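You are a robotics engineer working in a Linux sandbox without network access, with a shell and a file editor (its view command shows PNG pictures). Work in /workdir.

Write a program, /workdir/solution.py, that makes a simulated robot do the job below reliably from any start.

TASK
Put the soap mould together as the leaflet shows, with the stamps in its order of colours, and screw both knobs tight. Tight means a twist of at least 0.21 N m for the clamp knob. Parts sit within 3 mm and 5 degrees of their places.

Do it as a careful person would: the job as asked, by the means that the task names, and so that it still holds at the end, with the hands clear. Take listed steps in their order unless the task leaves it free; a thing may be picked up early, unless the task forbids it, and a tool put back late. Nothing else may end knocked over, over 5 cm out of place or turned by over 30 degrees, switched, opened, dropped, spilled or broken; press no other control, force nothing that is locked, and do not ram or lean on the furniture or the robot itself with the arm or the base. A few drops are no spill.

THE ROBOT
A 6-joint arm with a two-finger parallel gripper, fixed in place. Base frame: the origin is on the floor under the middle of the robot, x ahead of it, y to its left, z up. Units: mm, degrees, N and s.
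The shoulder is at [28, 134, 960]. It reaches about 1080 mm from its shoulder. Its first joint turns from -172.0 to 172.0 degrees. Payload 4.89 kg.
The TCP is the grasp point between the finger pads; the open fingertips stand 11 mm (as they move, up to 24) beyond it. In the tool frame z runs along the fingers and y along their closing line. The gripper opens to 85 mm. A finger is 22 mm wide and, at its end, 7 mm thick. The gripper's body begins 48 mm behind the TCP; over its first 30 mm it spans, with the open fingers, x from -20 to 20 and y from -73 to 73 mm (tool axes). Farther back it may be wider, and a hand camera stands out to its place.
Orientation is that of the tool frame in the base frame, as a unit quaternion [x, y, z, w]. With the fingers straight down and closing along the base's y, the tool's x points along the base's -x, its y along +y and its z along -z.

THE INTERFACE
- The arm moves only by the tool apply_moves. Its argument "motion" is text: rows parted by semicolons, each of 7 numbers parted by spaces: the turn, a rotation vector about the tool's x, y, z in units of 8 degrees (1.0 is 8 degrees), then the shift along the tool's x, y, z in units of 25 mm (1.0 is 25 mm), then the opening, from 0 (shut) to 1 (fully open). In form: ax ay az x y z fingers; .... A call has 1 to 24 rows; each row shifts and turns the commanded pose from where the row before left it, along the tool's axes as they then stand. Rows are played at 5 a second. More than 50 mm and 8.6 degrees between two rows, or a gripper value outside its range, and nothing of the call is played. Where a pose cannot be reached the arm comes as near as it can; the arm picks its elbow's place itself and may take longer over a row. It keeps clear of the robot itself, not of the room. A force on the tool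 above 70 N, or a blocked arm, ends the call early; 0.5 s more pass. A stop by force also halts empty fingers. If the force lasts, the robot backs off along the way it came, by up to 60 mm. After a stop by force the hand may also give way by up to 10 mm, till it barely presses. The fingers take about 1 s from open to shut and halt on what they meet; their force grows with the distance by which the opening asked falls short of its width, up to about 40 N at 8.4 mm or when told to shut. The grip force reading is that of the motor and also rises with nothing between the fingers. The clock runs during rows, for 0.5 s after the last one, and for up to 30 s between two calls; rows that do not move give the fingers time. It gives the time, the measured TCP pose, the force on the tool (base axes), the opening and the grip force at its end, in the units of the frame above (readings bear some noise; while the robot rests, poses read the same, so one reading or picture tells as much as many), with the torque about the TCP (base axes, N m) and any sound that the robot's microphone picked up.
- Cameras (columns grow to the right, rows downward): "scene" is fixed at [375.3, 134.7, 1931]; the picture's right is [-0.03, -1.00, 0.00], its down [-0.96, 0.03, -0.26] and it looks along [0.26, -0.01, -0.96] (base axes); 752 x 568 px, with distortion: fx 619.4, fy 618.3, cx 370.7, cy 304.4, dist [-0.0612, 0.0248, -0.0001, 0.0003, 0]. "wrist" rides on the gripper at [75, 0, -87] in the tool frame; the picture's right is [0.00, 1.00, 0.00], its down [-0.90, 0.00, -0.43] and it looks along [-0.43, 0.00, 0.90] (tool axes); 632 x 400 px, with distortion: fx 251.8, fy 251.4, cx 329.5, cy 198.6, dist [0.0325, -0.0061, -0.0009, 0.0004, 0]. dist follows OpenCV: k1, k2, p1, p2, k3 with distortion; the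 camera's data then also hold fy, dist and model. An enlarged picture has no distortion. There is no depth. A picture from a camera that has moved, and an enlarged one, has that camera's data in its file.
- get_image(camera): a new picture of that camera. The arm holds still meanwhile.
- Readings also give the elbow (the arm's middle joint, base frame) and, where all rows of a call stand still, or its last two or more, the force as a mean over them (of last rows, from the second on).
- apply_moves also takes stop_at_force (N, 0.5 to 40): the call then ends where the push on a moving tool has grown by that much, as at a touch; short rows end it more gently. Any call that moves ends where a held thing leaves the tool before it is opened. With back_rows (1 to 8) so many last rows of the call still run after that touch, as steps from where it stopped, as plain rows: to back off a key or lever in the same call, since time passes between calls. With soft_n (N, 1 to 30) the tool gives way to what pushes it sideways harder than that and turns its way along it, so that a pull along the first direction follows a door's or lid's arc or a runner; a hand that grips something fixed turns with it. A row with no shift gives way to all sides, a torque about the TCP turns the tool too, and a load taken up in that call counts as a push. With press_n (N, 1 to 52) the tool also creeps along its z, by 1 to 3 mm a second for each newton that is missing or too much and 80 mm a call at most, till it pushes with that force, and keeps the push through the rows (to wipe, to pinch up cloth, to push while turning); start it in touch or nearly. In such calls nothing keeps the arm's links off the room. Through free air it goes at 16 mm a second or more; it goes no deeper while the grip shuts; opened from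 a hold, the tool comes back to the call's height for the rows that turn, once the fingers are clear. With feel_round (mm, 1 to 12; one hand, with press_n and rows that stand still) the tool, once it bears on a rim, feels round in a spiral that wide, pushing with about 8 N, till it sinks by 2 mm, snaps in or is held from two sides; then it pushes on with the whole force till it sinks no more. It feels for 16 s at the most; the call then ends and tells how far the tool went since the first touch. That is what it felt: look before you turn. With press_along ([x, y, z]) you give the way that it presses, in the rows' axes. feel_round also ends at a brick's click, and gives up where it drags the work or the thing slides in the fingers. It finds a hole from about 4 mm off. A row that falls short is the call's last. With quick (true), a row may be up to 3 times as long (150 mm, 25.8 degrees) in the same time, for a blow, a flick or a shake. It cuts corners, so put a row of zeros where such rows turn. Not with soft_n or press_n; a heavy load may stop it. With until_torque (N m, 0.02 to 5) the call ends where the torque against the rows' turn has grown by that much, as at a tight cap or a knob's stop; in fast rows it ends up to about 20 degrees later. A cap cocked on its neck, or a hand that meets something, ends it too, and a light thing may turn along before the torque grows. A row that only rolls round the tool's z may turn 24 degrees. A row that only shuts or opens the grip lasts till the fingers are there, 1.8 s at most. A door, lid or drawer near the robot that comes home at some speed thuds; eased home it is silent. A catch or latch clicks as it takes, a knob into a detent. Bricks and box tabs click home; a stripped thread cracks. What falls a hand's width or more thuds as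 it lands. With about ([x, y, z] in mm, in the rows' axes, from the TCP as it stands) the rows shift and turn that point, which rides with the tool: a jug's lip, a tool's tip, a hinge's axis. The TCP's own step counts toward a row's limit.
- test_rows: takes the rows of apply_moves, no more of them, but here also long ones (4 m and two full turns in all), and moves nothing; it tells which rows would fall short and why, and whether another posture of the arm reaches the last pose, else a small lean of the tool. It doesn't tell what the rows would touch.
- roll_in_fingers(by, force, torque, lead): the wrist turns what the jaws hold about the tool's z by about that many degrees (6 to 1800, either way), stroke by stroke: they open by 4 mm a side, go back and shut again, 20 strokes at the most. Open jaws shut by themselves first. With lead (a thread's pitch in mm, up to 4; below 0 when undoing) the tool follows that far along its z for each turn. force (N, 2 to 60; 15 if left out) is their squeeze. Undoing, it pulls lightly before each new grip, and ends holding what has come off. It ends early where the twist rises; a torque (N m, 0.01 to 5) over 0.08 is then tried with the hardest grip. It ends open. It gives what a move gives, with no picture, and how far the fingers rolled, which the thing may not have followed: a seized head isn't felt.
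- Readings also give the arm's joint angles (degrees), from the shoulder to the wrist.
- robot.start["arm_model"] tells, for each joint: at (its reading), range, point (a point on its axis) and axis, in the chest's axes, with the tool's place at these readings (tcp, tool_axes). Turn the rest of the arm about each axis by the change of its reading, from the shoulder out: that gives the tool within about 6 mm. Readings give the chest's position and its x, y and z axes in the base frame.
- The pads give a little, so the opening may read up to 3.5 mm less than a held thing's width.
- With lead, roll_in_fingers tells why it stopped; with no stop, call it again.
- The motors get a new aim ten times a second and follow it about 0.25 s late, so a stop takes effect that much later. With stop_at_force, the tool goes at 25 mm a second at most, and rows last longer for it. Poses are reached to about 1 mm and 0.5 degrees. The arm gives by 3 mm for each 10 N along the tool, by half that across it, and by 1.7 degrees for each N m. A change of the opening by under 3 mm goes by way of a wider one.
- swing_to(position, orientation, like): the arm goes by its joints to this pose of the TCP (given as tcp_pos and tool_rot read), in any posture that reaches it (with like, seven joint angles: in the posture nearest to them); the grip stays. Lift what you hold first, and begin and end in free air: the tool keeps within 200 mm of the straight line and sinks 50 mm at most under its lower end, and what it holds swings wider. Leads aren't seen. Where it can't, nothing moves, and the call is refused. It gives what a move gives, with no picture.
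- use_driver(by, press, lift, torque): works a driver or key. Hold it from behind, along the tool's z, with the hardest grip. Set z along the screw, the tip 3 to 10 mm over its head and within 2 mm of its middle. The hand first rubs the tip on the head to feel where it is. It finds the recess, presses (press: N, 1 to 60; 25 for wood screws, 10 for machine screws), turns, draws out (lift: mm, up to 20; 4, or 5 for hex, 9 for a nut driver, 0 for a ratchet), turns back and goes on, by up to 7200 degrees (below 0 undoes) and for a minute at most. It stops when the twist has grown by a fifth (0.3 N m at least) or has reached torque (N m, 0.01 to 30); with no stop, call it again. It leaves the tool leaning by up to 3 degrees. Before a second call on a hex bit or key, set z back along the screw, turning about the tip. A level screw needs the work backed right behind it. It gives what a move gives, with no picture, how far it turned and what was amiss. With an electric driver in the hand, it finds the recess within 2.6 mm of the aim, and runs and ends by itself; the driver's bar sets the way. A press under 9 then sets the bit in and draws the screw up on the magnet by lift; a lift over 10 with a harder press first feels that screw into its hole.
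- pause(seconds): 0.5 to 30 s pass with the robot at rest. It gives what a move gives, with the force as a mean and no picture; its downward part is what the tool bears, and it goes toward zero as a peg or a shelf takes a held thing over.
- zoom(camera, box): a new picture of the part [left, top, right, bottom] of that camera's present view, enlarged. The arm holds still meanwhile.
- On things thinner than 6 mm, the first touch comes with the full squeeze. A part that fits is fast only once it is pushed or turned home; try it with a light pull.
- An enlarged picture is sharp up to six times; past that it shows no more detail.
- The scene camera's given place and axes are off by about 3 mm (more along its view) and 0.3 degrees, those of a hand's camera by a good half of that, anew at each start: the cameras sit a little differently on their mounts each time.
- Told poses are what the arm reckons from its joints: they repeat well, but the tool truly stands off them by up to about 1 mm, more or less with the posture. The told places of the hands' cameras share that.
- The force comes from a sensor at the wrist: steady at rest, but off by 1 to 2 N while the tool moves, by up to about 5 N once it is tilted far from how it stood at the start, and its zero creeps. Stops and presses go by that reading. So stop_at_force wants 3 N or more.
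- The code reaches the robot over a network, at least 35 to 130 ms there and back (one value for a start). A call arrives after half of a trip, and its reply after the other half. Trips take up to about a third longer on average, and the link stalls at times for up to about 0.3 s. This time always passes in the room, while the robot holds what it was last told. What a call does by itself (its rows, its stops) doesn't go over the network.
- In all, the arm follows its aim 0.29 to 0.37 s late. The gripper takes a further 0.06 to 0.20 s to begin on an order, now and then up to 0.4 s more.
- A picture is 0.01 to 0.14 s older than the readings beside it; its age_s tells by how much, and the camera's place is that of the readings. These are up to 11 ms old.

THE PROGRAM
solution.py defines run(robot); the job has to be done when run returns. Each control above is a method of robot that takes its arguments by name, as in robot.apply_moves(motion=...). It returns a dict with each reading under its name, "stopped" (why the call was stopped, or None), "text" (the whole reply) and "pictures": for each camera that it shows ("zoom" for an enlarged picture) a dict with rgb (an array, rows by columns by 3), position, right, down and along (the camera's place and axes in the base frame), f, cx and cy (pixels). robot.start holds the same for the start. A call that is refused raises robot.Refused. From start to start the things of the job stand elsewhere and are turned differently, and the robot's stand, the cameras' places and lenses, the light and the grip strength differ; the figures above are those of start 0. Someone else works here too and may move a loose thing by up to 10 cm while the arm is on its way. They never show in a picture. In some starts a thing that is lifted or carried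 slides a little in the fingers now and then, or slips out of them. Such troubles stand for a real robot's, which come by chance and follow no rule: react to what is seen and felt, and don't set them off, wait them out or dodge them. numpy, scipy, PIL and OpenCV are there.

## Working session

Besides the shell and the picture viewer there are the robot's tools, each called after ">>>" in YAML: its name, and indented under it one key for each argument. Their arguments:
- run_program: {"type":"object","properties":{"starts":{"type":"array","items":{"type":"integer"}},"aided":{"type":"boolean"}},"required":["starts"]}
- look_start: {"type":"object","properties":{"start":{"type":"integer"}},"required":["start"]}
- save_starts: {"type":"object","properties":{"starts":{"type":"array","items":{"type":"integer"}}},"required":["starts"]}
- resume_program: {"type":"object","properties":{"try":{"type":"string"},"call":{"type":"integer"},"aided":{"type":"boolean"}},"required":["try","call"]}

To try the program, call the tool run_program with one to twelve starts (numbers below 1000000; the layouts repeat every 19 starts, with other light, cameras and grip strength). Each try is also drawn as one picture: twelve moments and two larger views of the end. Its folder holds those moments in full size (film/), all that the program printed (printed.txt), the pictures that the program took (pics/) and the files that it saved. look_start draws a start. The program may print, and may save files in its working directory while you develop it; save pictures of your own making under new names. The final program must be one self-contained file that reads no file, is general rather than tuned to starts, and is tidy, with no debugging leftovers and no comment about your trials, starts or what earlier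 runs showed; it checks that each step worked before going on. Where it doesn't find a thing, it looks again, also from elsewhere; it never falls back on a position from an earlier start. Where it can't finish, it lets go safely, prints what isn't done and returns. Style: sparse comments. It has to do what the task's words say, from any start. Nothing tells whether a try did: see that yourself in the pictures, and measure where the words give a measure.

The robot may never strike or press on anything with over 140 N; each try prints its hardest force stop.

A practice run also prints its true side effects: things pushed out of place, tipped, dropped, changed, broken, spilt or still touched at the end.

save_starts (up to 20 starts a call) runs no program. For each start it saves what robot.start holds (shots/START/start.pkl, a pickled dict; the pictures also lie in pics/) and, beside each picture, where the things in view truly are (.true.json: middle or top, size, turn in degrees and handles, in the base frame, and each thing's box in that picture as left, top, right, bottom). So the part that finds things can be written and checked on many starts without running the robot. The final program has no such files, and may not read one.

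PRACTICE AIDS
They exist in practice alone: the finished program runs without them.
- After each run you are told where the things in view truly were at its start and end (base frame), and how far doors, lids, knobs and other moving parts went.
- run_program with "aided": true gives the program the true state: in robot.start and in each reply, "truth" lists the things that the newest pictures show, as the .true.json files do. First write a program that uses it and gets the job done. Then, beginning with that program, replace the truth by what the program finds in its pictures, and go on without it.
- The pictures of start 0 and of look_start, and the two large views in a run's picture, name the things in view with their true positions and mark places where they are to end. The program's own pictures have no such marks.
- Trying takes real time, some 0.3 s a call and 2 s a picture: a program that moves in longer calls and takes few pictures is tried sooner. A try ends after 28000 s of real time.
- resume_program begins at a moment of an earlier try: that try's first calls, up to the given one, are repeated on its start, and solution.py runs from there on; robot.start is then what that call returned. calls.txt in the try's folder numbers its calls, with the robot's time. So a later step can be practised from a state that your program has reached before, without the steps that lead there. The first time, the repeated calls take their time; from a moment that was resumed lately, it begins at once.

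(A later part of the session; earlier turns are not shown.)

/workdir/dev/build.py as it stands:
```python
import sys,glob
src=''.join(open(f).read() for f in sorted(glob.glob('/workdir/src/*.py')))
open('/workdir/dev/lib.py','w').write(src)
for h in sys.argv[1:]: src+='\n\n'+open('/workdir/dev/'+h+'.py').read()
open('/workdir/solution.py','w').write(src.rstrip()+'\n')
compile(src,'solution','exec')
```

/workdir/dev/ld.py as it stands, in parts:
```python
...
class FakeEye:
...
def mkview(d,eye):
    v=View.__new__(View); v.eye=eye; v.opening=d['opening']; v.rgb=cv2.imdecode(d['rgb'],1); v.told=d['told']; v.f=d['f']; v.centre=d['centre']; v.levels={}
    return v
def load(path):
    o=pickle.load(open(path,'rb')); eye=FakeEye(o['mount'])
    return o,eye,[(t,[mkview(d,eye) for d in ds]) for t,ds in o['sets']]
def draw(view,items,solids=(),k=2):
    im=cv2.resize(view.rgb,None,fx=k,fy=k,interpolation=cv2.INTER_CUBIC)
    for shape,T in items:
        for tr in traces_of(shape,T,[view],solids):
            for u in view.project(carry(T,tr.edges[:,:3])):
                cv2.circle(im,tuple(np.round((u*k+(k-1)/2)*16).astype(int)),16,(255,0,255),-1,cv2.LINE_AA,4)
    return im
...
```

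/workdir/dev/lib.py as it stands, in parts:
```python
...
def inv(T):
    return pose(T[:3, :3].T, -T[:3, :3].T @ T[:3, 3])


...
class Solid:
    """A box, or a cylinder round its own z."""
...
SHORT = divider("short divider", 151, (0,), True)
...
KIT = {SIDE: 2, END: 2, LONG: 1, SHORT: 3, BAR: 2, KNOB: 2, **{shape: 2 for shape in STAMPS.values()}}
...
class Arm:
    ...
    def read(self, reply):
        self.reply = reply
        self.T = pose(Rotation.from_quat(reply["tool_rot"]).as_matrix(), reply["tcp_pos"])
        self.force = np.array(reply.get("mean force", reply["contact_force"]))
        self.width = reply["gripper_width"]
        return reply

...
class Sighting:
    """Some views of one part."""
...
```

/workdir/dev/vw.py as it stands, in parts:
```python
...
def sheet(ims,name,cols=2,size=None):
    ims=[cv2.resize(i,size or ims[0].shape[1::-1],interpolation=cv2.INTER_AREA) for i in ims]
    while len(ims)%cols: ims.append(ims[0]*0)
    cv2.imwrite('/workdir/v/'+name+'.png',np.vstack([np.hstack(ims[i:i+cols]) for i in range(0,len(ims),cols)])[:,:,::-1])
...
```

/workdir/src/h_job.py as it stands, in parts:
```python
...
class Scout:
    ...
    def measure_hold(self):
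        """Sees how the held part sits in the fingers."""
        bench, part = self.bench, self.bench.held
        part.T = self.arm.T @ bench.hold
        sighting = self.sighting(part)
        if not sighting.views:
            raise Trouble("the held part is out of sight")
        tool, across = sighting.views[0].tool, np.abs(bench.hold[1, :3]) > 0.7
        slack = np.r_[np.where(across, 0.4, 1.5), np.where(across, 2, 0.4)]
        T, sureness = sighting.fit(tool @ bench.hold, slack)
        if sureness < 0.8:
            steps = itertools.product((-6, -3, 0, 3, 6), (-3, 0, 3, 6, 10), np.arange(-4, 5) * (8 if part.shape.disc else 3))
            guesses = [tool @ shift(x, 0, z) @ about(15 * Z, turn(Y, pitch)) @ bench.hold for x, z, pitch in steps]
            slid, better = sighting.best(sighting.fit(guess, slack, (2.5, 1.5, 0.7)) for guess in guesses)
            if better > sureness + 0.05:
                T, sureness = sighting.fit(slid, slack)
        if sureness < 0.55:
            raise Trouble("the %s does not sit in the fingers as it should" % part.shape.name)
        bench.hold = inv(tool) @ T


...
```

```bash
cd /workdir; sed -n '/PLACE 13/,$p' runs/019_start29/log.txt | sed 's/{.stopped.: "stopped in row \([0-9]*\)[^}]*}/row\1/' | cut -c1-200 | head -90; cat dev/exi.py; cat dev/e3.py; cat dev/ld.py; cat dev/vw.py | head -40
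```

```text
 394  540.0 PLACE 13 short divider
 398  547.7   inspect#65 short divider [-60.  341.1   2.5   0.6   0.    0. ] [ 0.1  0.2 -0.1] 0.97
 398  547.7   plan final c0.1 play 14 tool [ -30.   340.8   30.9  179.4   -0.  -180. ] -> [  30.1    0.    48.3 -180.    -0.1  180. ]
 401  551.6   pick#66 [ 0.   0.1 -0.1 -0.   0.1 -0. ] 0.91
 409  560.4   measure_hold#67 [ 0.  -0.8  0.5  0.3  0.1 -0. ] 0.91
 412  564.2   measure_hold#68 [-0.  -0.  -0.2  0.  -0.2 -0. ] 0.69
 412  564.2   measure_hold#69 [-0.  -0.   0.7  0.   0.7 -0. ] 0.90
 415  573.5      apply_moves row7 F [0.7, 0.1, 0.8] w 4.0 19.3 z 829.0
 417  580.0      apply_moves row3 F [0.4, -0.1, -0.1] w 4.0 19.7 z 826.9
 419  585.7      apply_moves row3 F [0.5, -0.1, 0.7] w 4.0 18.9 z 826.6
 419  587.0   push False [ 0.5 -0.4 12.9] F [ 0.5 -0.1  0.7] w 4.0
 423  590.8   measure_hold#70 [-0.1 -0.1 -0.1  0.   0.3  0.3] 0.56
 423  590.8   measure_hold#71 [ 0.  -0.   0.7 -0.   0.6  0. ] 0.91
 426  600.6      apply_moves row9 F [0.3, -0.6, 0.6] w 4.0 20.2 z 817.2
 428  607.6      apply_moves row4 F [-0.1, -0.1, 0.8] w 4.0 19.6 z 813.4
 430  614.8   push False [ 0.7 -0.6  2.7] F [-0.4 -0.7 10.7] w 4.0
 434  618.8   measure_hold#72 [-0.4  0.  -1.1 -0.   0.2  0.1] 0.90
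 437  624.6      apply_moves row11 F [-0.1, 0.2, 0.4] w 4.0 20.0 z 813.3
 437  627.3   push True [0.3 0.2 1.8] F [-1.9  0.3  9.1] w 4.0
 441  630.4   advance#73 [-0.2 -0.  -0.2  0.   0.2 -0. ] 0.93
 441  630.4 PLACE 14 short divider
 445  635.8   inspect#74 short divider [-59.9 380.3   2.9   0.7   0.    0. ] [0.1 0.2 0.4] 0.96
 445  635.8   plan final c0.1 play 14 tool [ -29.9  379.9   31.2  179.3   -0.  -180. ] -> [  30.1   60.    48.3 -180.    -0.1  180. ]
 448  639.7   pick#75 [ 0.  -0.  -0.2 -0.   0.2 -0. ] 0.84
 459  653.0   measure_hold#76 [-0.1 -0.8  0.3  0.3  0.2 -0. ] 0.91
 462  656.8   measure_hold#77 [-0.  -0.  -0.3 -0.  -0.4  0. ] 0.70
 462  656.8   measure_hold#78 [-0.1 -0.  -0.1 -0.   0.  -0. ] 0.92
 465  666.3      apply_moves row8 F [0.5, -0.3, -0.4] w 4.0 20.0 z 828.1
 467  672.9      apply_moves row4 F [1.6, -0.7, 1.2] w 4.0 19.8 z 826.4
 469  678.8      apply_moves row3 F [1.4, 0.2, 1.8] w 4.0 19.5 z 826.8
 469  680.0   push False [-0.3 -0.7 15.2] F [1.4 0.2 1.8] w 4.0
 473  683.9   measure_hold#79 [ 0.6 -0.1  0.9  0.  -1.2  0.3] 0.70
 473  683.9   measure_hold#80 [ 0.1 -0.   0.4 -0.   0.3 -0. ] 0.90
 476  692.4      apply_moves row7 F [0.3, 0.1, -0.8] w 4.0 19.2 z 825.5
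 478  699.0      apply_moves row3 F [1.5, 0.4, 0.7] w 4.0 19.8 z 825.2
 480  704.7      apply_moves row3 F [0.1, 0.3, 0.7] w 4.0 19.0 z 825.1
 480  705.9   push False [ 0.2 -0.5 17.1] F [0.1 0.3 0.7] w 4.0
 484  709.4   measure_hold#81 [-0.  -0.1  0.4  0.   0.1  0.5] 0.55
 484  709.4   measure_hold#82 [ 0.1 -0.   0.4 -0.   0.4 -0. ] 0.92
 487  719.0      apply_moves row9 F [-0.7, 0.2, -1.5] w 4.0 19.4 z 814.0
 489  725.9      apply_moves row4 F [-0.6, 0.6, 0.0] w 4.0 19.6 z 810.8
 491  731.8      apply_moves row3 F [-0.6, 0.2, 0.0] w 4.0 20.0 z 810.9
 491  733.0   push False [ 0.5 -0.3  6.2] F [-0.6  0.2  0. ] w 4.0
 492  735.1 TROUBLE the short divider does not go in
 497  743.4   measure_hold#83 [-0.1 -0.  -2.1 -0.  -1.7  0.1] 0.87
 502  749.2      apply_moves row4 F [-0.8, 1.0, -0.2] w 4.0 19.8 z 785.8
 508  758.0   inspect#84 short divider [-59.9 419.1   2.4   0.7  -0.   -0. ] [0.2 0.  0. ] 0.96
 508  758.0   plan final c0.1 play 14 tool [-29.9 418.8  30.8 179.3   0.  180. ] -> [  30.1   60.    48.3 -180.    -0.1  180. ]
 511  761.8   pick#85 [-0.3  0.3 -0.1 -0.   0.  -0. ] 0.91
 522  775.1   measure_hold#86 [-0.  -0.8  0.4  0.3  0.1 -0. ] 0.91
 525  779.1   measure_hold#87 [-0.  -0.  -0.1  0.  -0.3 -0. ] 0.69
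 525  779.1   measure_hold#88 [-0.   0.   0.5 -0.   0.6 -0. ] 0.91
 528  787.4      apply_moves row7 F [0.5, -0.1, 0.1] w 4.0 19.1 z 827.1
 530  793.9      apply_moves row4 F [1.2, -0.5, 0.0] w 4.0 19.3 z 826.0
 532  799.6      apply_moves row3 F [1.3, 0.0, 1.0] w 4.0 19.2 z 826.0
 532  800.8   push False [-0.3 -0.6 15.6] F [1.3 0.  1. ] w 4.0
 536  804.7   measure_hold#89 [ 0.  -0.1  0.1  0.   0.1  0.3] 0.72
 536  804.7   measure_hold#90 [ 0.  -0.   0.3 -0.   0.3  0.1] 0.85
 539  814.3      apply_moves row8 F [-0.3, -0.3, -0.4] w 4.0 19.4 z 825.0
 541  821.0      apply_moves row3 F [0.8, 0.4, 0.4] w 4.0 19.5 z 824.8
 543  826.8      apply_moves row4 F [0.8, -0.1, 0.2] w 4.0 20.0 z 824.6
 543  828.1   push False [ 0.5 -0.3 11.9] F [ 0.8 -0.1  0.2] w 4.0
 547  832.0   measure_hold#91 [ 0.1 -0.1  0.   0.   0.   0.2] 0.45
 547  832.0   measure_hold#92 [ 0.  -0.1  0.9 -0.1  0.8 -0. ] 0.90
 550  840.9      apply_moves row11 F [1.1, 0.5, -0.6] w 4.0 19.8 z 811.4
 554  855.2   push False [ 0.6 -0.1  3. ] F [-1.1 -1.5  8.9] w 4.0
 555  857.4 TROUBLE the short divider does not go in
 560  866.1   measure_hold#93 [-0.6 -0.  -1.5 -0.3  1.3  0.2] 0.59
 560  866.1   measure_hold#94 [-0.2 -0.1 -1.3 -0.3 -1.2  0. ] 0.71
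 569  881.8   inspect#95 short divider [130.9 318.7 -13.6   0.2   1.9  89.4] [-1.2 -0.8 -6.7] 0.81
 569  881.8   plan final c0.3 play 14 tool [131.4 349.6  13.7 179.8  -1.9 -90.6] -> [  30.1   60.    48.3 -180.    -0.1  180. ]
 572  886.0   pick#96 [-1.3  1.3 -0.  -0.   0.   0.5] 0.52
 572  886.0 TROUBLE a short divider is not where it was
 578  894.7   inspect#97 short divider [-201.1  529.9   -6.9    0.     0.1   44.5] [-1.1  0.7 -6.6] 0.35
 578  894.7 TROUBLE a short divider is not where it was
 594  901.7   stock#98 short divider [-212.7  541.3  -24.9   89.8   -0.1 -135.5] 0.98
 594  901.7   stock#99 short divider [-216.1  542.5   -5.7   92.4    1.6 -135.2] 0.51
 594  901.7   stock#100 short divider [-218.2  542.4    3.4   94.3   -3.  -136. ] 0.48
 594  901.7   stock#101 short divider [-210.7  534.9    8.8  -90.6   -2.6   44. ] 0.28
 599  912.1   inspect#102 short divider [-212.8  541.5  -24.9   90.3   -0.  -135.4] [-0.1  0.1  0.1] 0.96
 599  912.1   plan stage c14.0 play 14 tool [-217.4  537.1   -0.3 -179.6   37.  -135.2] -> [-200.   505.5   54.9  180.   -53.    90. ]
 602  929.0   pick#103 [-0.5  0.1 -0.2  0.  -0.1 -0.2] 0.89
 609  938.8   measure_hold#104 [ 1.3 -0.5 -0.7 -0.1 -0.3 -0.1] 0.95
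 612  946.0   measure_hold#105 [ 0.  -0.  -0.1  0.1  0.   0.1] 0.94
 620  961.0   inspect#106 short divider [-200.3  528.4   49.1  -82.4   89.1   96.9] [-1.1 -1.5  0.1] 0.06
 620  961.0 TROUBLE a short divider is not where it was
 636  968.4   stock#107 short divider [-200.6  576.2  -25.1  -90.2   -0.   -89.5] 0.97
 636  968.4   stock#108 short divider [-201.7  575.6  -13.3   86.4   -8.5   91.5] 0.73
 636  968.4   stock#109 short divider [-200.1  528.3  -25.5  -90.1   -0.1  -89.5] 0.56
 636  968.4   stock#110 short divider [-202.4  534.8  -11.2   85.2   -8.1  -90.7] 0.45
import time
def tip_in(x,goal,H,size,mouth,roll=8,pitch=1.0,a=(1.8,1.8),rep=False,sx=1,sy=1):
    arm=x.arm; at=goal@shift(z=mouth); corner=np.array([sx*size[0]/2,sy*size[1]/2,-size[2]/2])
    def P(dx,dy,dz,r,p): return at@shift(sx*dx,sy*dy,dz)@about(corner,turn(Y,sx*p)@turn(X,-sy*r))@inv(H)
    A,B=a
    arm.travel(P(-A,-B,12,roll,pitch)); 
    seq=[(-A,-B,6,1,1),(-A,-B,1,1,1),(-A,-B,-2,1,1),(-A,-B,-2.5,1,1),(0,-B,-2.5,1,1),(1,-B,-2.5,1,1),(1,-B,-2.5,1,.5),(1,-B,-2.5,1,0),(1,-B,-3,1,0),(1,0,-3.5,1,0),(1,1.2,-3.5,1,0),(1,1.2,-3.5,1,0),(1,1.2,-3.5,.66,0),(1,1.2,-3.5,.33,0),(1,1.2,-3.5,0,0),(1,1,-4,-.1,0),(0,0,-5,0,0),(0,0,-7,0,0),(0,0,-7,0,0),(0,0,-7,0,0)]
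    ps=[P(dx,dy,dz,r*roll,p*pitch) for dx,dy,dz,r,p in seq]
    if rep:
        for s,p in zip(seq,ps): arm.play([p,p,p]); print(s,gap(at,arm.T@H@shift(*corner))[:3]-corner,gap(at,arm.T@H)[3:],arm.force)
    else: arm.play(ps)
def fetch(x,sh,T,heading,off,depth,opening):
    arm=x.arm; T=x.look(sh,T); d=T[:3,0] if T[:3,0]@turn(Z,heading)[:3,0]>0 else -T[:3,0]
    G=downward(T[:3,3]+off*d+(0,0,sh.size[2]/2-depth+tip_length(sh.size[1])),bearing(d)); x.grab(G,opening); H=inv(arm.T)@T
    arm.move(raised(G,30),stride=10); arm.travel(raised(G,150),rest=1); return x.inhand(sh,H)
def leave(x,opening):
    arm=x.arm; arm.aim=arm.T; arm.set_fingers(opening); arm.move(raised(arm.T,40),stride=15); arm.travel(raised(arm.T,110))
def trials(x,goal,H,sh,mouth,n,**kw):
    arm=x.arm; rng=np.random.default_rng(1); G=goal@inv(H); arm.travel(raised(G,mouth+70))
    for k in range(n+1):
        e=rng.uniform(-1,1,6)*(1,1,.7,.3,.3,.3)*(k<n); g=goal@twist(e)
        tip_in(x,g,H,sh.size,mouth,**kw); r=gap(goal@shift(z=mouth),arm.T@H); print(sh.name,e,'->',r,arm.force)
        if k<n: arm.move(raised(arm.T,3),raised(arm.T,12)); 
    if mouth>10:
        G=raised(pose(G[:3,:3],arm.T[:3,3]),-r[2]-mouth); arm.move(raised(G,-3),stride=4,stop_at_force=10,rest=2); print(' down',gap(goal,arm.T@H),arm.force,arm.reply['stopped'])
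def run(robot):
    x=X_(robot); arm=x.arm; M=x.M
    for i,(gx,yaw,h) in enumerate(((78,90,90),(-78,-90,270))):
        H=fetch(x,SIDE,x.tp('mould side',i),270,0,18,28)
        goal=M@shift(gx,0,17.5)@turn(Z,yaw); print(p6(goal@inv(H)),arm.reaches(goal@inv(H)))
        trials(x,goal,H,SIDE,5,0); leave(x,24)
    x.save('sides'); print('CALL sides',arm.reply['clock'])
    for i,(gy,yaw,h) in enumerate(((123,180,360),(-123,0,180))):
        H=fetch(x,END,x.tp('mould end',i),h,-27,16,24)
        goal=M@shift(0,gy,20)@turn(Z,yaw); print(p6(goal@inv(H)),arm.reaches(goal@inv(H)))
        trials(x,goal,H,END,40,3,pitch=2,a=(1.5,1.8)); leave(x,20)
    x.save('ends'); print('CALL ends',arm.reply['clock'])
    H=fetch(x,LONG,x.tp('long divider'),180,-28,16,18)
    goal=M@shift(0,0,20)@turn(Z,90); print(p6(goal@inv(H)),arm.reaches(goal@inv(H)))
    trials(x,goal,H,LONG,40,4,roll=10,pitch=1.3,a=(1.5,1.6)); leave(x,14)
    x.save('long'); print('CALL long',arm.reply['clock'])
    for i in range(3):
        H=fetch(x,SHORT,x.tp('short divider',i),180,-30,16,18)
        goal=M@shift(0,60-60*i,20); 
        trials(x,goal,H,SHORT,40,2,roll=10,pitch=2,a=(1.5,1.6)); 
        if gap(goal,arm.T@H)[2]>3:
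            G=arm.T; arm.play([shift(r*np.cos(a),r*np.sin(a),-2.5)@G for r,a in zip(np.linspace(.8,1.8,12),np.arange(12)*np.pi/3)]+[raised(G,-2.5)]*2); print(' wig',gap(goal,arm.T@H),arm.force)
            arm.move(raised(G,-gap(goal,G@H)[2]-3),stride=4,stop_at_force=10,rest=2); print(' down',gap(goal,arm.T@H),arm.force,arm.reply['stopped'])
        leave(x,14)
    x.save('shorts'); print('CALL shorts',arm.reply['clock'])
import sys,pickle,cv2,numpy as np,json,glob,time
sys.path.insert(0,'/workdir/dev')
from lib import *
import vw
np.set_printoptions(precision=2,suppress=True,linewidth=170)
class FakeEye:
    def __init__(s,mount): s.error=np.eye(4); s.mount=mount
def mkview(d,eye):
    v=View.__new__(View); v.eye=eye; v.opening=d['opening']; v.rgb=cv2.imdecode(d['rgb'],1); v.told=d['told']; v.f=d['f']; v.centre=d['centre']; v.levels={}
    return v
def load(path):
    o=pickle.load(open(path,'rb')); eye=FakeEye(o['mount'])
    return o,eye,[(t,[mkview(d,eye) for d in ds]) for t,ds in o['sets']]
def draw(view,items,solids=(),k=2):
    im=cv2.resize(view.rgb,None,fx=k,fy=k,interpolation=cv2.INTER_CUBIC)
    for shape,T in items:
        for tr in traces_of(shape,T,[view],solids):
            for u in view.project(carry(T,tr.edges[:,:3])):
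                cv2.circle(im,tuple(np.round((u*k+(k-1)/2)*16).astype(int)),16,(255,0,255),-1,cv2.LINE_AA,4)
    return im
def p6(T): return np.r_[T[:3,3],Rotation.from_matrix(T[:3,:3]).as_euler('xyz',degrees=True)]
def surv(s):
    o,eye,sets=load(glob.glob('/workdir/runs/01[78]_start%d/survey.pkl'%s)[0]); o['M'],eye.error=pickle.load(open('/workdir/dev/cal.pkl','rb'))[s]
    o['F']=shift(*o['M'][:3,3])@turn(Z,bearing(o['M'][:3,0]))
    return o,{k:[v for t,v in sets if t==k] for k in ('cal','leaflet','survey')}
import pickle,cv2,numpy as np
def sheet(ims,name,cols=2,size=None):
    ims=[cv2.resize(i,size or ims[0].shape[1::-1],interpolation=cv2.INTER_AREA) for i in ims]
    while len(ims)%cols: ims.append(ims[0]*0)
    cv2.imwrite('/workdir/v/'+name+'.png',np.vstack([np.hstack(ims[i:i+cols]) for i in range(0,len(ims),cols)])[:,:,::-1])
def proj(p,P):
    q=(np.asarray(P,float)-p['position'])@np.array([p['right'],p['down'],p['along']]).T
    return q[...,:2]/q[...,2:]*p['f']+[p['cx'],p['cy']]
def ortho(p,c,size,res,z,grid=10):
    xs=c[0]-(np.arange(int(size[0]/res))+.5)*res+size[0]/2; ys=c[1]-(np.arange(int(size[1]/res))+.5)*res+size[1]/2
    X,Y=np.meshgrid(xs,ys,indexing='ij'); uv=proj(p,np.dstack([X,Y,X*0+z])).astype(np.float32)
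    im=cv2.remap(p['rgb'],uv[...,0],uv[...,1],cv2.INTER_CUBIC).copy()
    if grid:
        for x in range(int(xs.min()//grid+1)*grid,int(xs.max()),grid):
            r=int((xs[0]-x)/res); cv2.line(im,(0,r),(12,r),(255,255,0)); 
            if x%(2*grid)==0: cv2.putText(im,str(x),(14,r+4),0,.35,(255,255,0))
        for y in range(int(ys.min()//grid+1)*grid,int(ys.max()),grid):
            r=int((ys[0]-y)/res); cv2.line(im,(r,0),(r,12),(255,255,0)); 
            if y%(2*grid)==0: cv2.putText(im,str(y),(r-10,24),0,.35,(255,255,0))
    return im
def bp(p,u,v):
    d=np.array([(u-p['cx'])/p['f'],(v-p['cy'])/p['f'],1])@np.array([p['right'],p['down'],p['along']]); return d/np.linalg.norm(d)
def tri(*obs):
    A=np.zeros((3,3));b=np.zeros(3)
    for p,u,v in obs:
        d=bp(p,u,v);M=np.eye(3)-np.outer(d,d);A+=M;b+=M@p['position']
    return np.linalg.solve(A,b)
def onz(p,u,v,z):
    d=bp(p,u,v); return p['position']+d*(z-p['position'][2])/d[2]
```

```bash
cd /workdir; cat runs/012_start10/printed.txt | tail -32; cat > dev/sg.py <<'EOF'
from ld import *
SH={s.name:s for s in KIT}
def sights(run):
    out=[]
    with open(glob.glob('/workdir/runs/%s*/sights.pkl'%run)[0],'rb') as f:
        while True:
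            try: out.append(pickle.load(f))
            except EOFError: return out
def sighting(d):
    eye=FakeEye(d['mount']); eye.error=d['error']
    return Sighting(SH[d['shape']],[mkview(v,eye) for v in d['views']],[Solid(*s) for s in d['solids']],d['white'])
def show(run,ns,name='s',cols=2,k=1,marks=True):
    S=sights(run); ims=[]
    for n in ns:
        d=S[n]; sg=sighting(d)
        for v in sg.views:
            im=draw(v,[(sg.shape,d['T'])] if marks else [],sg.solids,k); cv2.putText(im,'#%d %s'%(n,d['tag']),(5,15),0,.5,(255,0,0)); ims.append(im)
    vw.sheet(ims,name,cols)
if __name__=='__main__':
    show(sys.argv[1],[int(a) for a in sys.argv[2].split(',')],cols=int(sys.argv[3]) if len(sys.argv)>3 else 2,marks=len(sys.argv)<5)
EOF
./py dev/sg.py 019 64,69,73,78 2 x
```

```text
long divider [ 0.02  0.9  -0.5   0.27 -0.11 -0.05] -> [-0.23  0.16 -7.62  0.24  0.18 -0.02] [-0.11 -0.62 -0.26]
long divider [ 0.66 -0.18  0.07 -0.28  0.15  0.02] -> [ 0.77 -0.38 -6.93 -0.16  0.58  0.06] [ 0.2  -0.27 -0.33]
long divider [-0.34  0.58 -0.28 -0.03 -0.22 -0.06] -> [ 0.01 -0.1  -7.56 -0.08 -0.31 -0.02] [ 0.02  0.25 -0.46]
long divider [-0.59 -0.48  0.35 -0.13 -0.01  0.29] -> [-0.31 -1.02 -6.64 -0.32 -0.07  0.38] [-0.19 -0.09 -0.31]
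long divider [ 0.  0.  0. -0. -0.  0.] -> [ 0.71 -0.22 -7.06 -0.16  0.1   0.14] [ 0.27  0.46 -0.58]
 down [ 0.79 -0.52  0.76 -0.16 -0.07  0.14] [-2.2  -3.65  8.96] stopped in row 12: the force on the tool changed by as much as was asked; the commanded pose now lies on the row's line, as far along as the tool got
CALL long 272.3
look short divider [-1.96  0.1   1.12 -0.27  0.46 -0.15] 0.97
down tcp [-32.23 340.99  31.16] lag [-1.04 -0.18  0.03 -0.23 -0.23 -0.08] F [0.9 0.4 0.7] Mo [-0.05, 0.12, 0.01] w 18.0 0.1 None []
shut tcp [-32.23 341.09  31.26] lag [-1.04 -0.28  0.13 -0.23 -0.23 -0.08] F [0.55 0.3  0.4 ] Mo [-0.04, 0.05, 0.01] w 4.0 22.1 None []
inhand [ 0.02  0.38  0.2  -0.3  -0.02 -0.21] 1.0
short divider [ 0.02  0.9  -0.5   0.27 -0.11 -0.05] -> [ 0.15  0.99 -7.6   0.23  0.03 -0.1 ] [-0.47  0.    0.23]
short divider [ 0.66 -0.18  0.07 -0.28  0.15  0.02] -> [ 0.75 -0.14 -7.2  -0.23  0.03 -0.1 ] [ 0.1   1.02 -0.14]
short divider [-0.  0. -0. -0. -0. -0.] -> [ 0.5   0.28 -6.46  0.   -0.09 -0.1 ] [-0.15  1.25 -0.3 ]
 down [-0.25  0.21  1.29 -0.11  0.03 -0.1 ] [0.3 0.5 0.8] stopped in row 10: the force on the tool changed by as much as was asked; the commanded pose now lies on the row's line, as far along as the tool got
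look short divider [-1.38  0.17 -0.15 -0.28 -0.45 -0.09] 1.0
down tcp [-30.33 380.3   30.27] lag [ 0.38 -0.37 -0.08  0.11 -0.23  0.21] F [ 0.6 -0.1  0.4] Mo [0.03, 0.08, 0.02] w 18.0 0.0 None []
shut tcp [-30.33 380.2   30.27] lag [ 0.38 -0.27 -0.08  0.11 -0.23  0.21] F [ 0.16 -0.28  0.16] Mo [0.04, 0.03, 0.03] w 4.0 21.6 None []
inhand [0.38 0.48 0.66 0.17 0.63 0.11] 1.0
short divider [ 0.02  0.9  -0.5   0.27 -0.11 -0.05] -> [ 0.08  1.1  -7.77  0.11 -0.34  0.04] [ 0.67  0.61 -0.01]
short divider [ 0.66 -0.18  0.07 -0.28  0.15  0.02] -> [ 0.27  0.69 -6.55 -0.12 -0.11  0.04] [ 0.5   1.1  -0.13]
short divider [-0.  0. -0. -0. -0. -0.] -> [ 0.31  0.1  -6.69  0.23  0.    0.15] [ 0.72  0.48 -0.49]
 down [0.76 0.24 0.47 0.11 0.11 0.15] [-1.48  0.32  7.79] None
look short divider [-1.45  0.28  0.07  0.1  -0.22 -0.13] 0.97
down tcp [-30.72 418.5   30.16] lag [ 0.15  0.51 -0.28 -0.11  0.   -0.33] F [ 0.3  0.9 -0.4] Mo [-0.13, 0.04, 0.02] w 18.0 0.0 None []
shut tcp [-30.72 418.5   30.26] lag [ 0.15  0.51 -0.18 -0.11  0.11 -0.33] F [ 0.05  0.69 -0.17] Mo [-0.13, 0.02, 0.02] w 4.0 22.1 None []
inhand [ 0.41 -0.23  0.58 -0.61  0.43 -0.45] 1.0
short divider [ 0.02  0.9  -0.5   0.27 -0.11 -0.05] -> [-0.32  0.62 -8.4   0.41 -0.08  0.03] [0.56 0.93 0.18]
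short divider [ 0.66 -0.18  0.07 -0.28  0.15  0.02] -> [ 0.32  0.1  -6.84 -0.05  0.03  0.03] [-0.07  1.8   0.01]
short divider [-0.  0. -0. -0. -0. -0.] -> [ 0.37  0.47 -6.7   0.3  -0.09  0.03] [-0.03  0.73 -0.43]
 down [ 0.58  0.67  0.8   0.3  -0.09  0.03] [-1.49  1.03  7.06] None
CALL shorts 421.8
```

View /workdir/v/s.png

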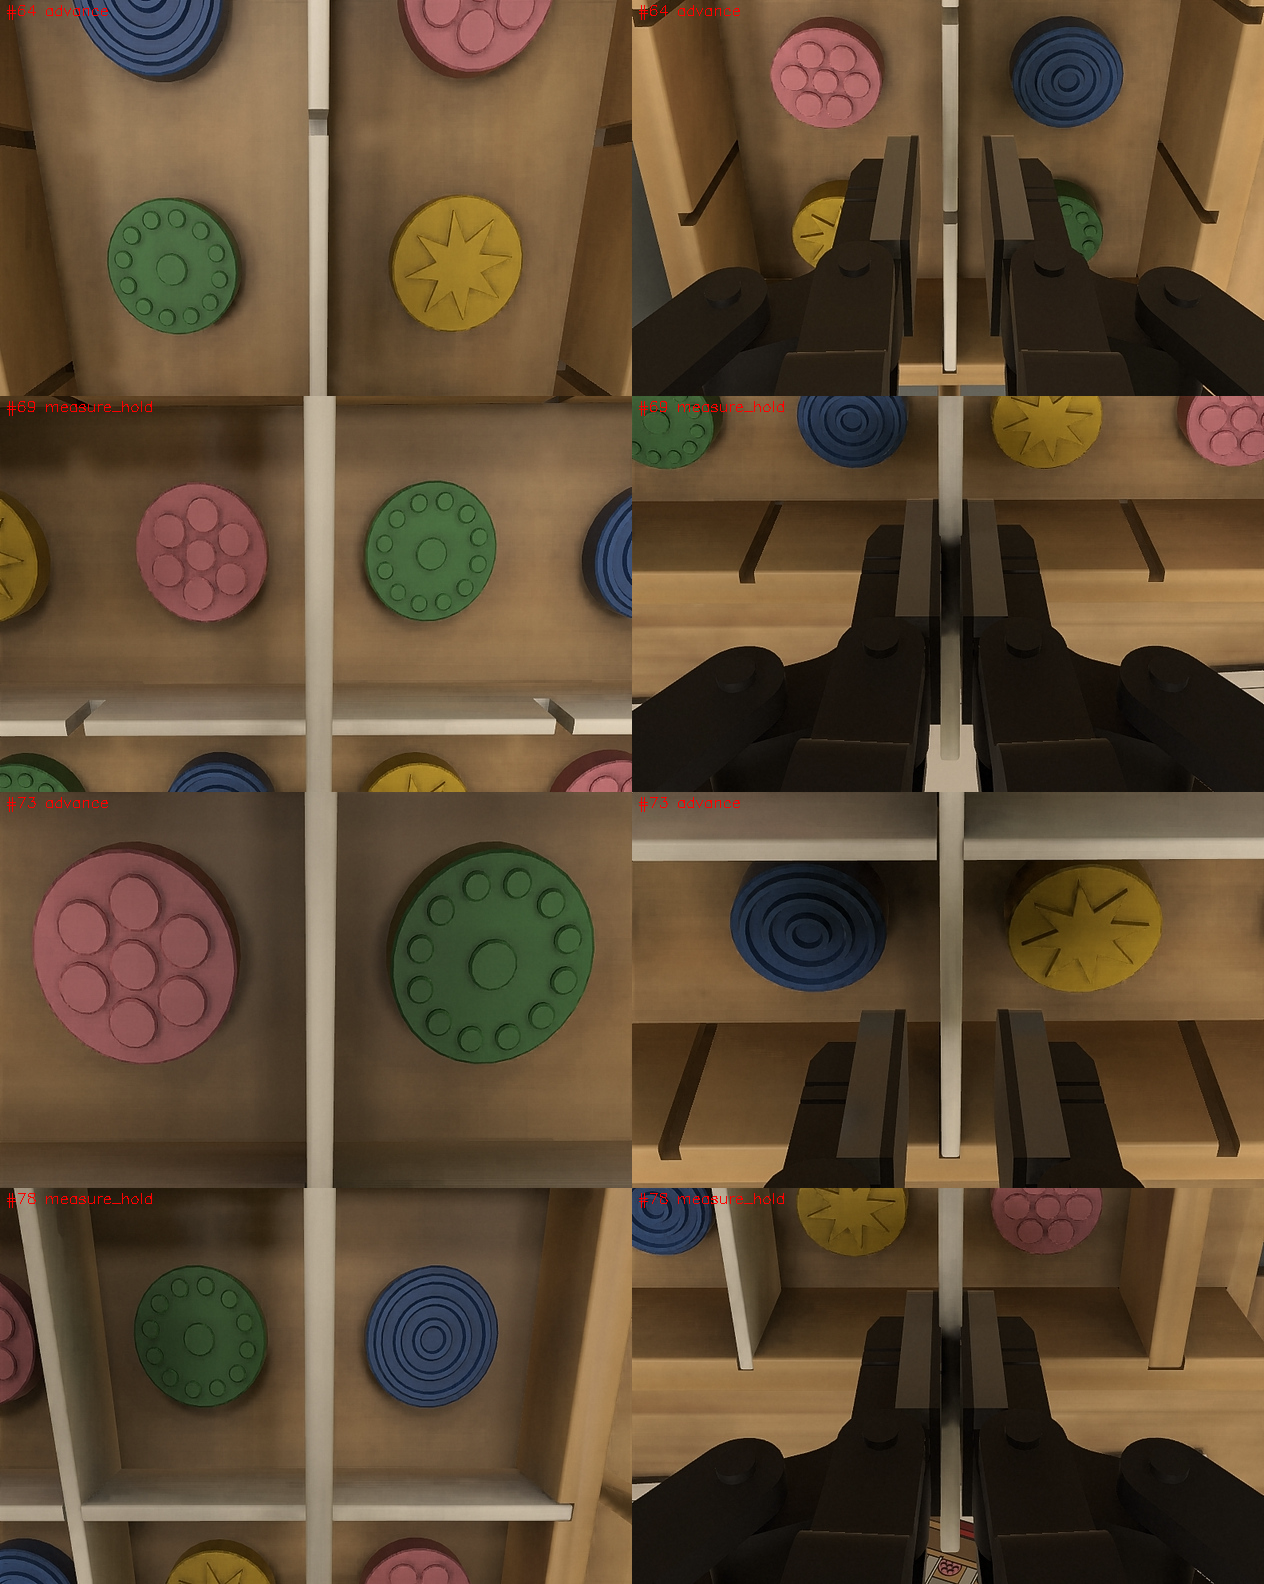

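```bash
cd /workdir; ls runs/019_start29/film; ls runs/019_start29/pics | wc -l; ls runs/019_start29/pics | tail -3; sed -n '410,445p' runs/019_start29/calls.txt | cut -c1-220
```

```text
00_0s.png
01_35s.png
02_99s.png
03_143s.png
04_200s.png
05_278s.png
06_435s.png
07_601s.png
08_783s.png
09_927s.png
10_1085s.png
11_1224s.png
594
838_zoom.png
842_zoom.json
842_zoom.png
410 564.2 s apply_moves
411 564.2 s zoom
412 564.3 s zoom
413 568.9 s apply_moves
414 573.5 s apply_moves
415 575.4 s apply_moves
416 580.0 s apply_moves
417 581.2 s apply_moves
418 585.7 s apply_moves
419 587.0 s apply_moves
420 588.9 s apply_moves
421 590.8 s apply_moves
422 590.9 s zoom
423 591.0 s zoom
424 596.1 s apply_moves
425 600.6 s apply_moves
426 603.0 s apply_moves
427 607.6 s apply_moves
428 608.9 s apply_moves
429 613.4 s apply_moves
430 614.8 s apply_moves
431 616.9 s apply_moves
432 618.8 s apply_moves
433 618.9 s zoom
434 618.9 s zoom
435 620.1 s apply_moves
436 624.6 s apply_moves
437 627.3 s apply_moves
438 628.6 s apply_moves
439 630.4 s apply_moves
440 630.4 s zoom
441 630.5 s zoom
442 633.8 s apply_moves
443 633.9 s zoom
444 635.8 s apply_moves
445 635.9 s zoom
```

```bash
cd /workdir; cat > dev/tmp.py <<'EOF'
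from sg import *
im=cv2.imread('runs/019_start29/film/11_1224s.png'); print(im.shape)
show('019',[80,82,88,92],marks=False)
EOF
./py dev/tmp.py
```

```text
(400, 640, 3)
```

View /workdir/runs/019_start29/film/11_1224s.png

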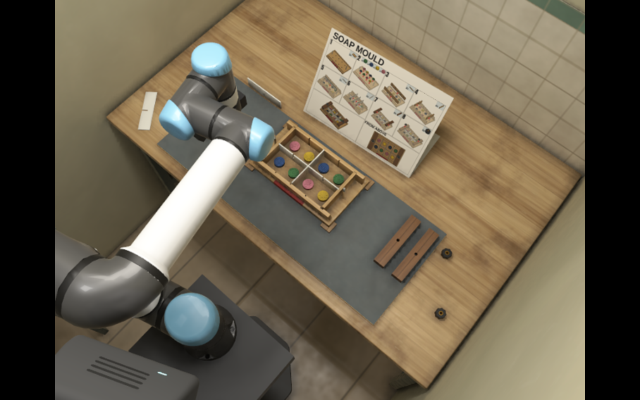

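```bash
cd /workdir; cat > dev/tmp.py <<'EOF'
from sg import *
S=sights('019')
for n in (67,68,69,70,71,72,76,77,78,79,80,81,82,83):
    d=S[n]; sg=sighting(d); tool=sg.views[0].tool
    print(n,len(sg.views),p6(inv(tool)@d['T0']),p6(inv(tool)@d['T']))
show('019',[67,68,69],cols=2)
EOF
./py dev/tmp.py
```

```text
67 2 [ 30.12   0.    28.61 180.     0.   180.  ] [  30.09   -0.76   28.08 -179.74   -0.05 -179.99]
68 2 [  30.09   -0.76   28.08 -179.74   -0.05 -179.99] [  30.14   -0.78   28.26 -179.73    0.12 -179.95]
69 2 [  22.66   -0.79   30.28 -179.72    5.02 -179.89] [  22.72   -0.79   29.63 -179.71    4.32 -179.87]
70 2 [  22.72   -0.79   29.63 -179.71    4.32 -179.87] [  22.79   -0.93   29.7  -179.69    3.98  179.82]
71 2 [  31.04   -0.79   20.43 -179.78   -8.51 -179.87] [  30.91   -0.8    19.78 -179.79   -9.11 -179.89]
72 2 [  30.91   -0.8    19.78 -179.79   -9.11 -179.89] [  31.44   -0.79   20.82 -179.8    -9.31 -179.98]
76 2 [ 29.9    0.    28.36 180.     0.   180.  ] [  29.97   -0.77   28.01 -179.73   -0.25 -179.97]
77 2 [  29.97   -0.77   28.01 -179.73   -0.25 -179.97] [  30.     -0.8    28.27 -179.74    0.12 -179.97]
78 2 [  23.32   -0.8    26.79 -179.73    2.85 -179.97] [  23.36   -0.8    26.93 -179.74    2.82 -179.96]
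79 2 [  23.36   -0.8    26.93 -179.74    2.82 -179.96] [  22.8    -0.9    26.05 -179.73    4.06  179.75]
80 2 [  25.18   -0.82   18.21 -179.78  -10.09 -179.86] [  25.02   -0.84   17.88 -179.8   -10.35 -179.85]
81 2 [  25.02   -0.84   17.88 -179.8   -10.35 -179.85] [  24.98   -0.92   17.52 -179.69  -10.42  179.64]
82 2 [  27.64   -0.87    8.9  -179.89  -23.21 -179.74] [  27.4    -0.9     8.61 -179.91  -23.56 -179.7 ]
83 2 [  27.4    -0.9     8.61 -179.91  -23.56 -179.7 ] [  28.29   -0.91   10.48 -179.92  -21.83 -179.77]
```

View /workdir/v/s.png

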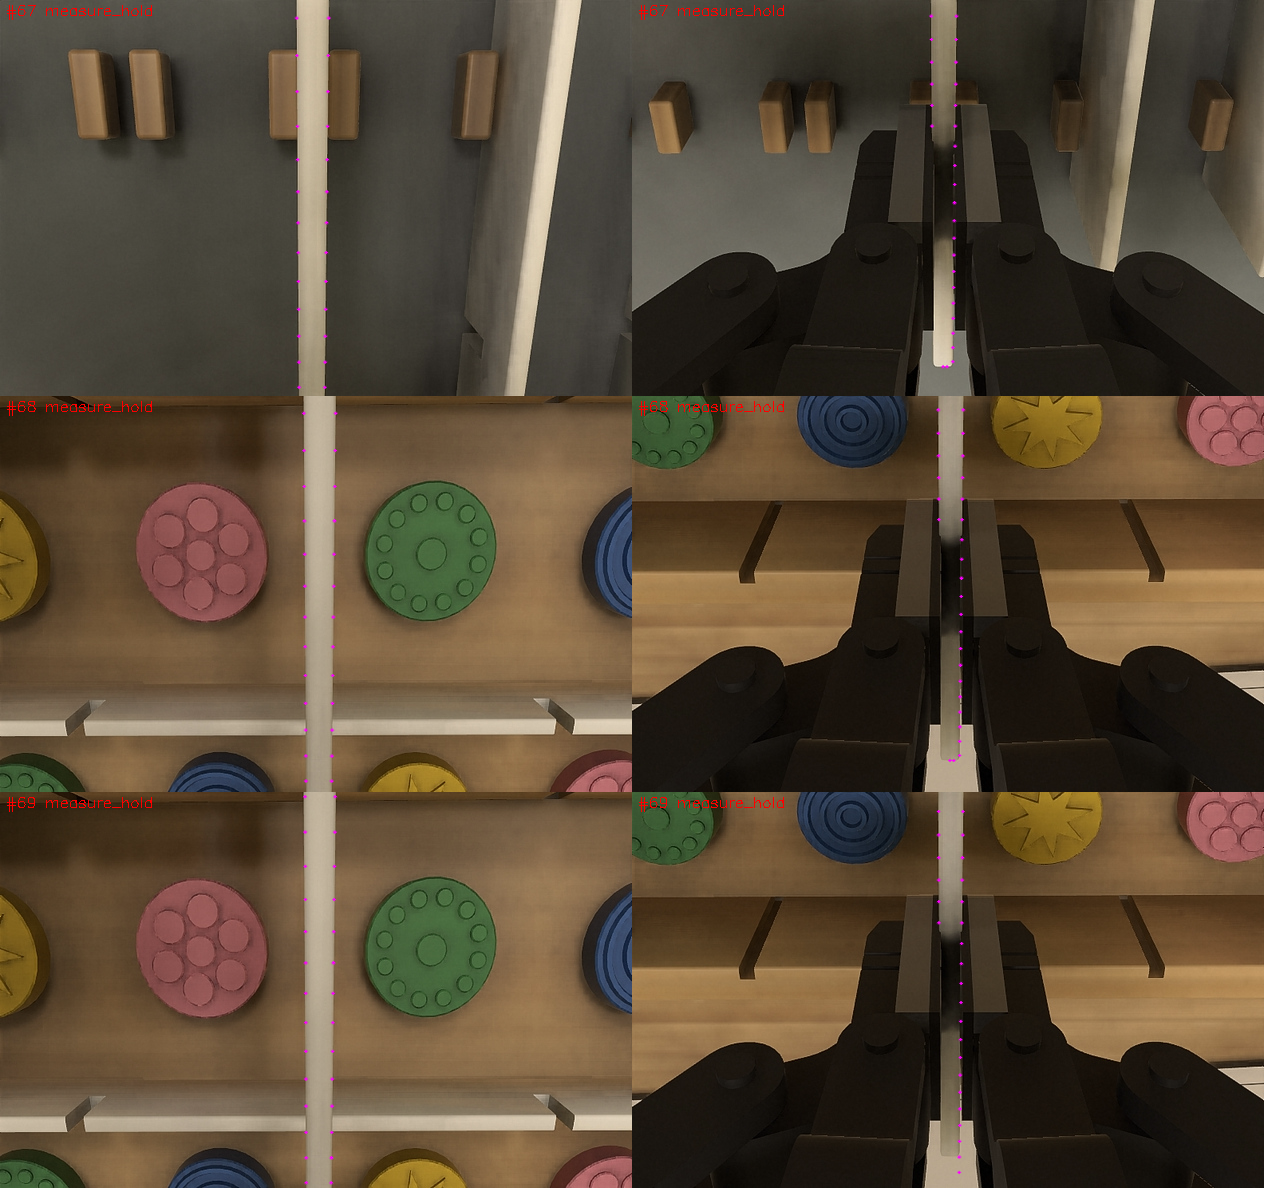

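```bash
cd /workdir
python - <<'EOF'
s=open('src/h_job.py').read()
s=s.replace("        if sureness < 0.8:\n            steps","        if sureness < 0.8 and part.shape is not SHORT:\n            steps")
open('src/h_job.py','w').write(s)
EOF
echo "RESUME='/workdir/runs/019_start29/state13.pkl'" > dev/r.py; python dev/build.py log r
```

```text
(no output)
```

>>> resume_program:
  try: "019_start29"
  call: 394

```text
start 29: the program ran to its end; ended at 1319 s after 268 calls; force stops 0; side effects: none; picture: runs/020_start29/film.png
truly, at the start (base frame, mm): mould side middle [467.0, 125.0, 771.0], turned -90.0 degrees; mould end middle [555.0, 340.0, 769.0], turned 0.0 degrees; clamp bar middle [615.0, -225.0, 759.0], turned -90.0 degrees; mould side middle [415.0, 125.0, 771.0], turned -90.0 degrees; mould end middle [555.0, 384.0, 769.0], turned 0.0 degrees; clamp bar middle [615.0, -291.0, 759.0], turned -90.0 degrees; long divider middle [555.0, 427.0, 769.0], turned 0.0 degrees; short divider middle [555.0, 466.0, 769.0], turned 0.0 degrees; short divider middle [555.0, 505.0, 769.0], turned 0.0 degrees; short divider middle [555.0, 544.0, 769.0], turned 0.0 degrees; flower stamp middle [362.0, -140.0, 751.0], turned -2.0 degrees; star stamp middle [364.0, 99.0, 752.0], turned 98.0 degrees; ring stamp middle [363.0, -211.0, 751.0], turned -37.0 degrees; pearl stamp middle [685.0, -130.0, 755.0], turned 75.0 degrees; ring stamp middle [749.0, -227.0, 751.0], turned 45.0 degrees; pearl stamp middle [483.0, -203.0, 755.0], turned -27.0 degrees
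truly, at the end (base frame, mm): mould side middle [692.0, 125.0, 784.0], turned 90.0 degrees; mould end middle [614.0, 248.0, 787.0], turned 180.0 degrees; clamp bar middle [614.0, 264.0, 809.0], turned -90.0 degrees; mould side middle [536.0, 125.0, 784.0], turned -90.0 degrees; mould end middle [614.0, 2.0, 787.0], turned 0.0 degrees; clamp bar middle [614.0, -14.0, 809.0], turned -90.0 degrees; long divider middle [614.0, 125.0, 787.0], turned -90.0 degrees; short divider middle [614.0, 125.0, 787.0], turned 0.0 degrees; short divider middle [614.0, 185.0, 787.0], turned 0.0 degrees; short divider middle [614.0, 65.0, 787.0], turned 0.0 degrees; flower stamp middle [651.0, 215.0, 773.0], turned 29.0 degrees; star stamp middle [651.0, 155.0, 773.0], turned 100.0 degrees; ring stamp middle [577.0, 214.0, 773.0], turned -7.0 degrees; pearl stamp middle [651.0, 34.0, 773.0], turned 105.0 degrees; ring stamp middle [651.0, 95.0, 773.0], turned 74.0 degrees; pearl stamp middle [577.0, 154.0, 773.0], turned 18.0 degrees
the knob does not go in; trying again
The mould is together and both knobs are tight.
```

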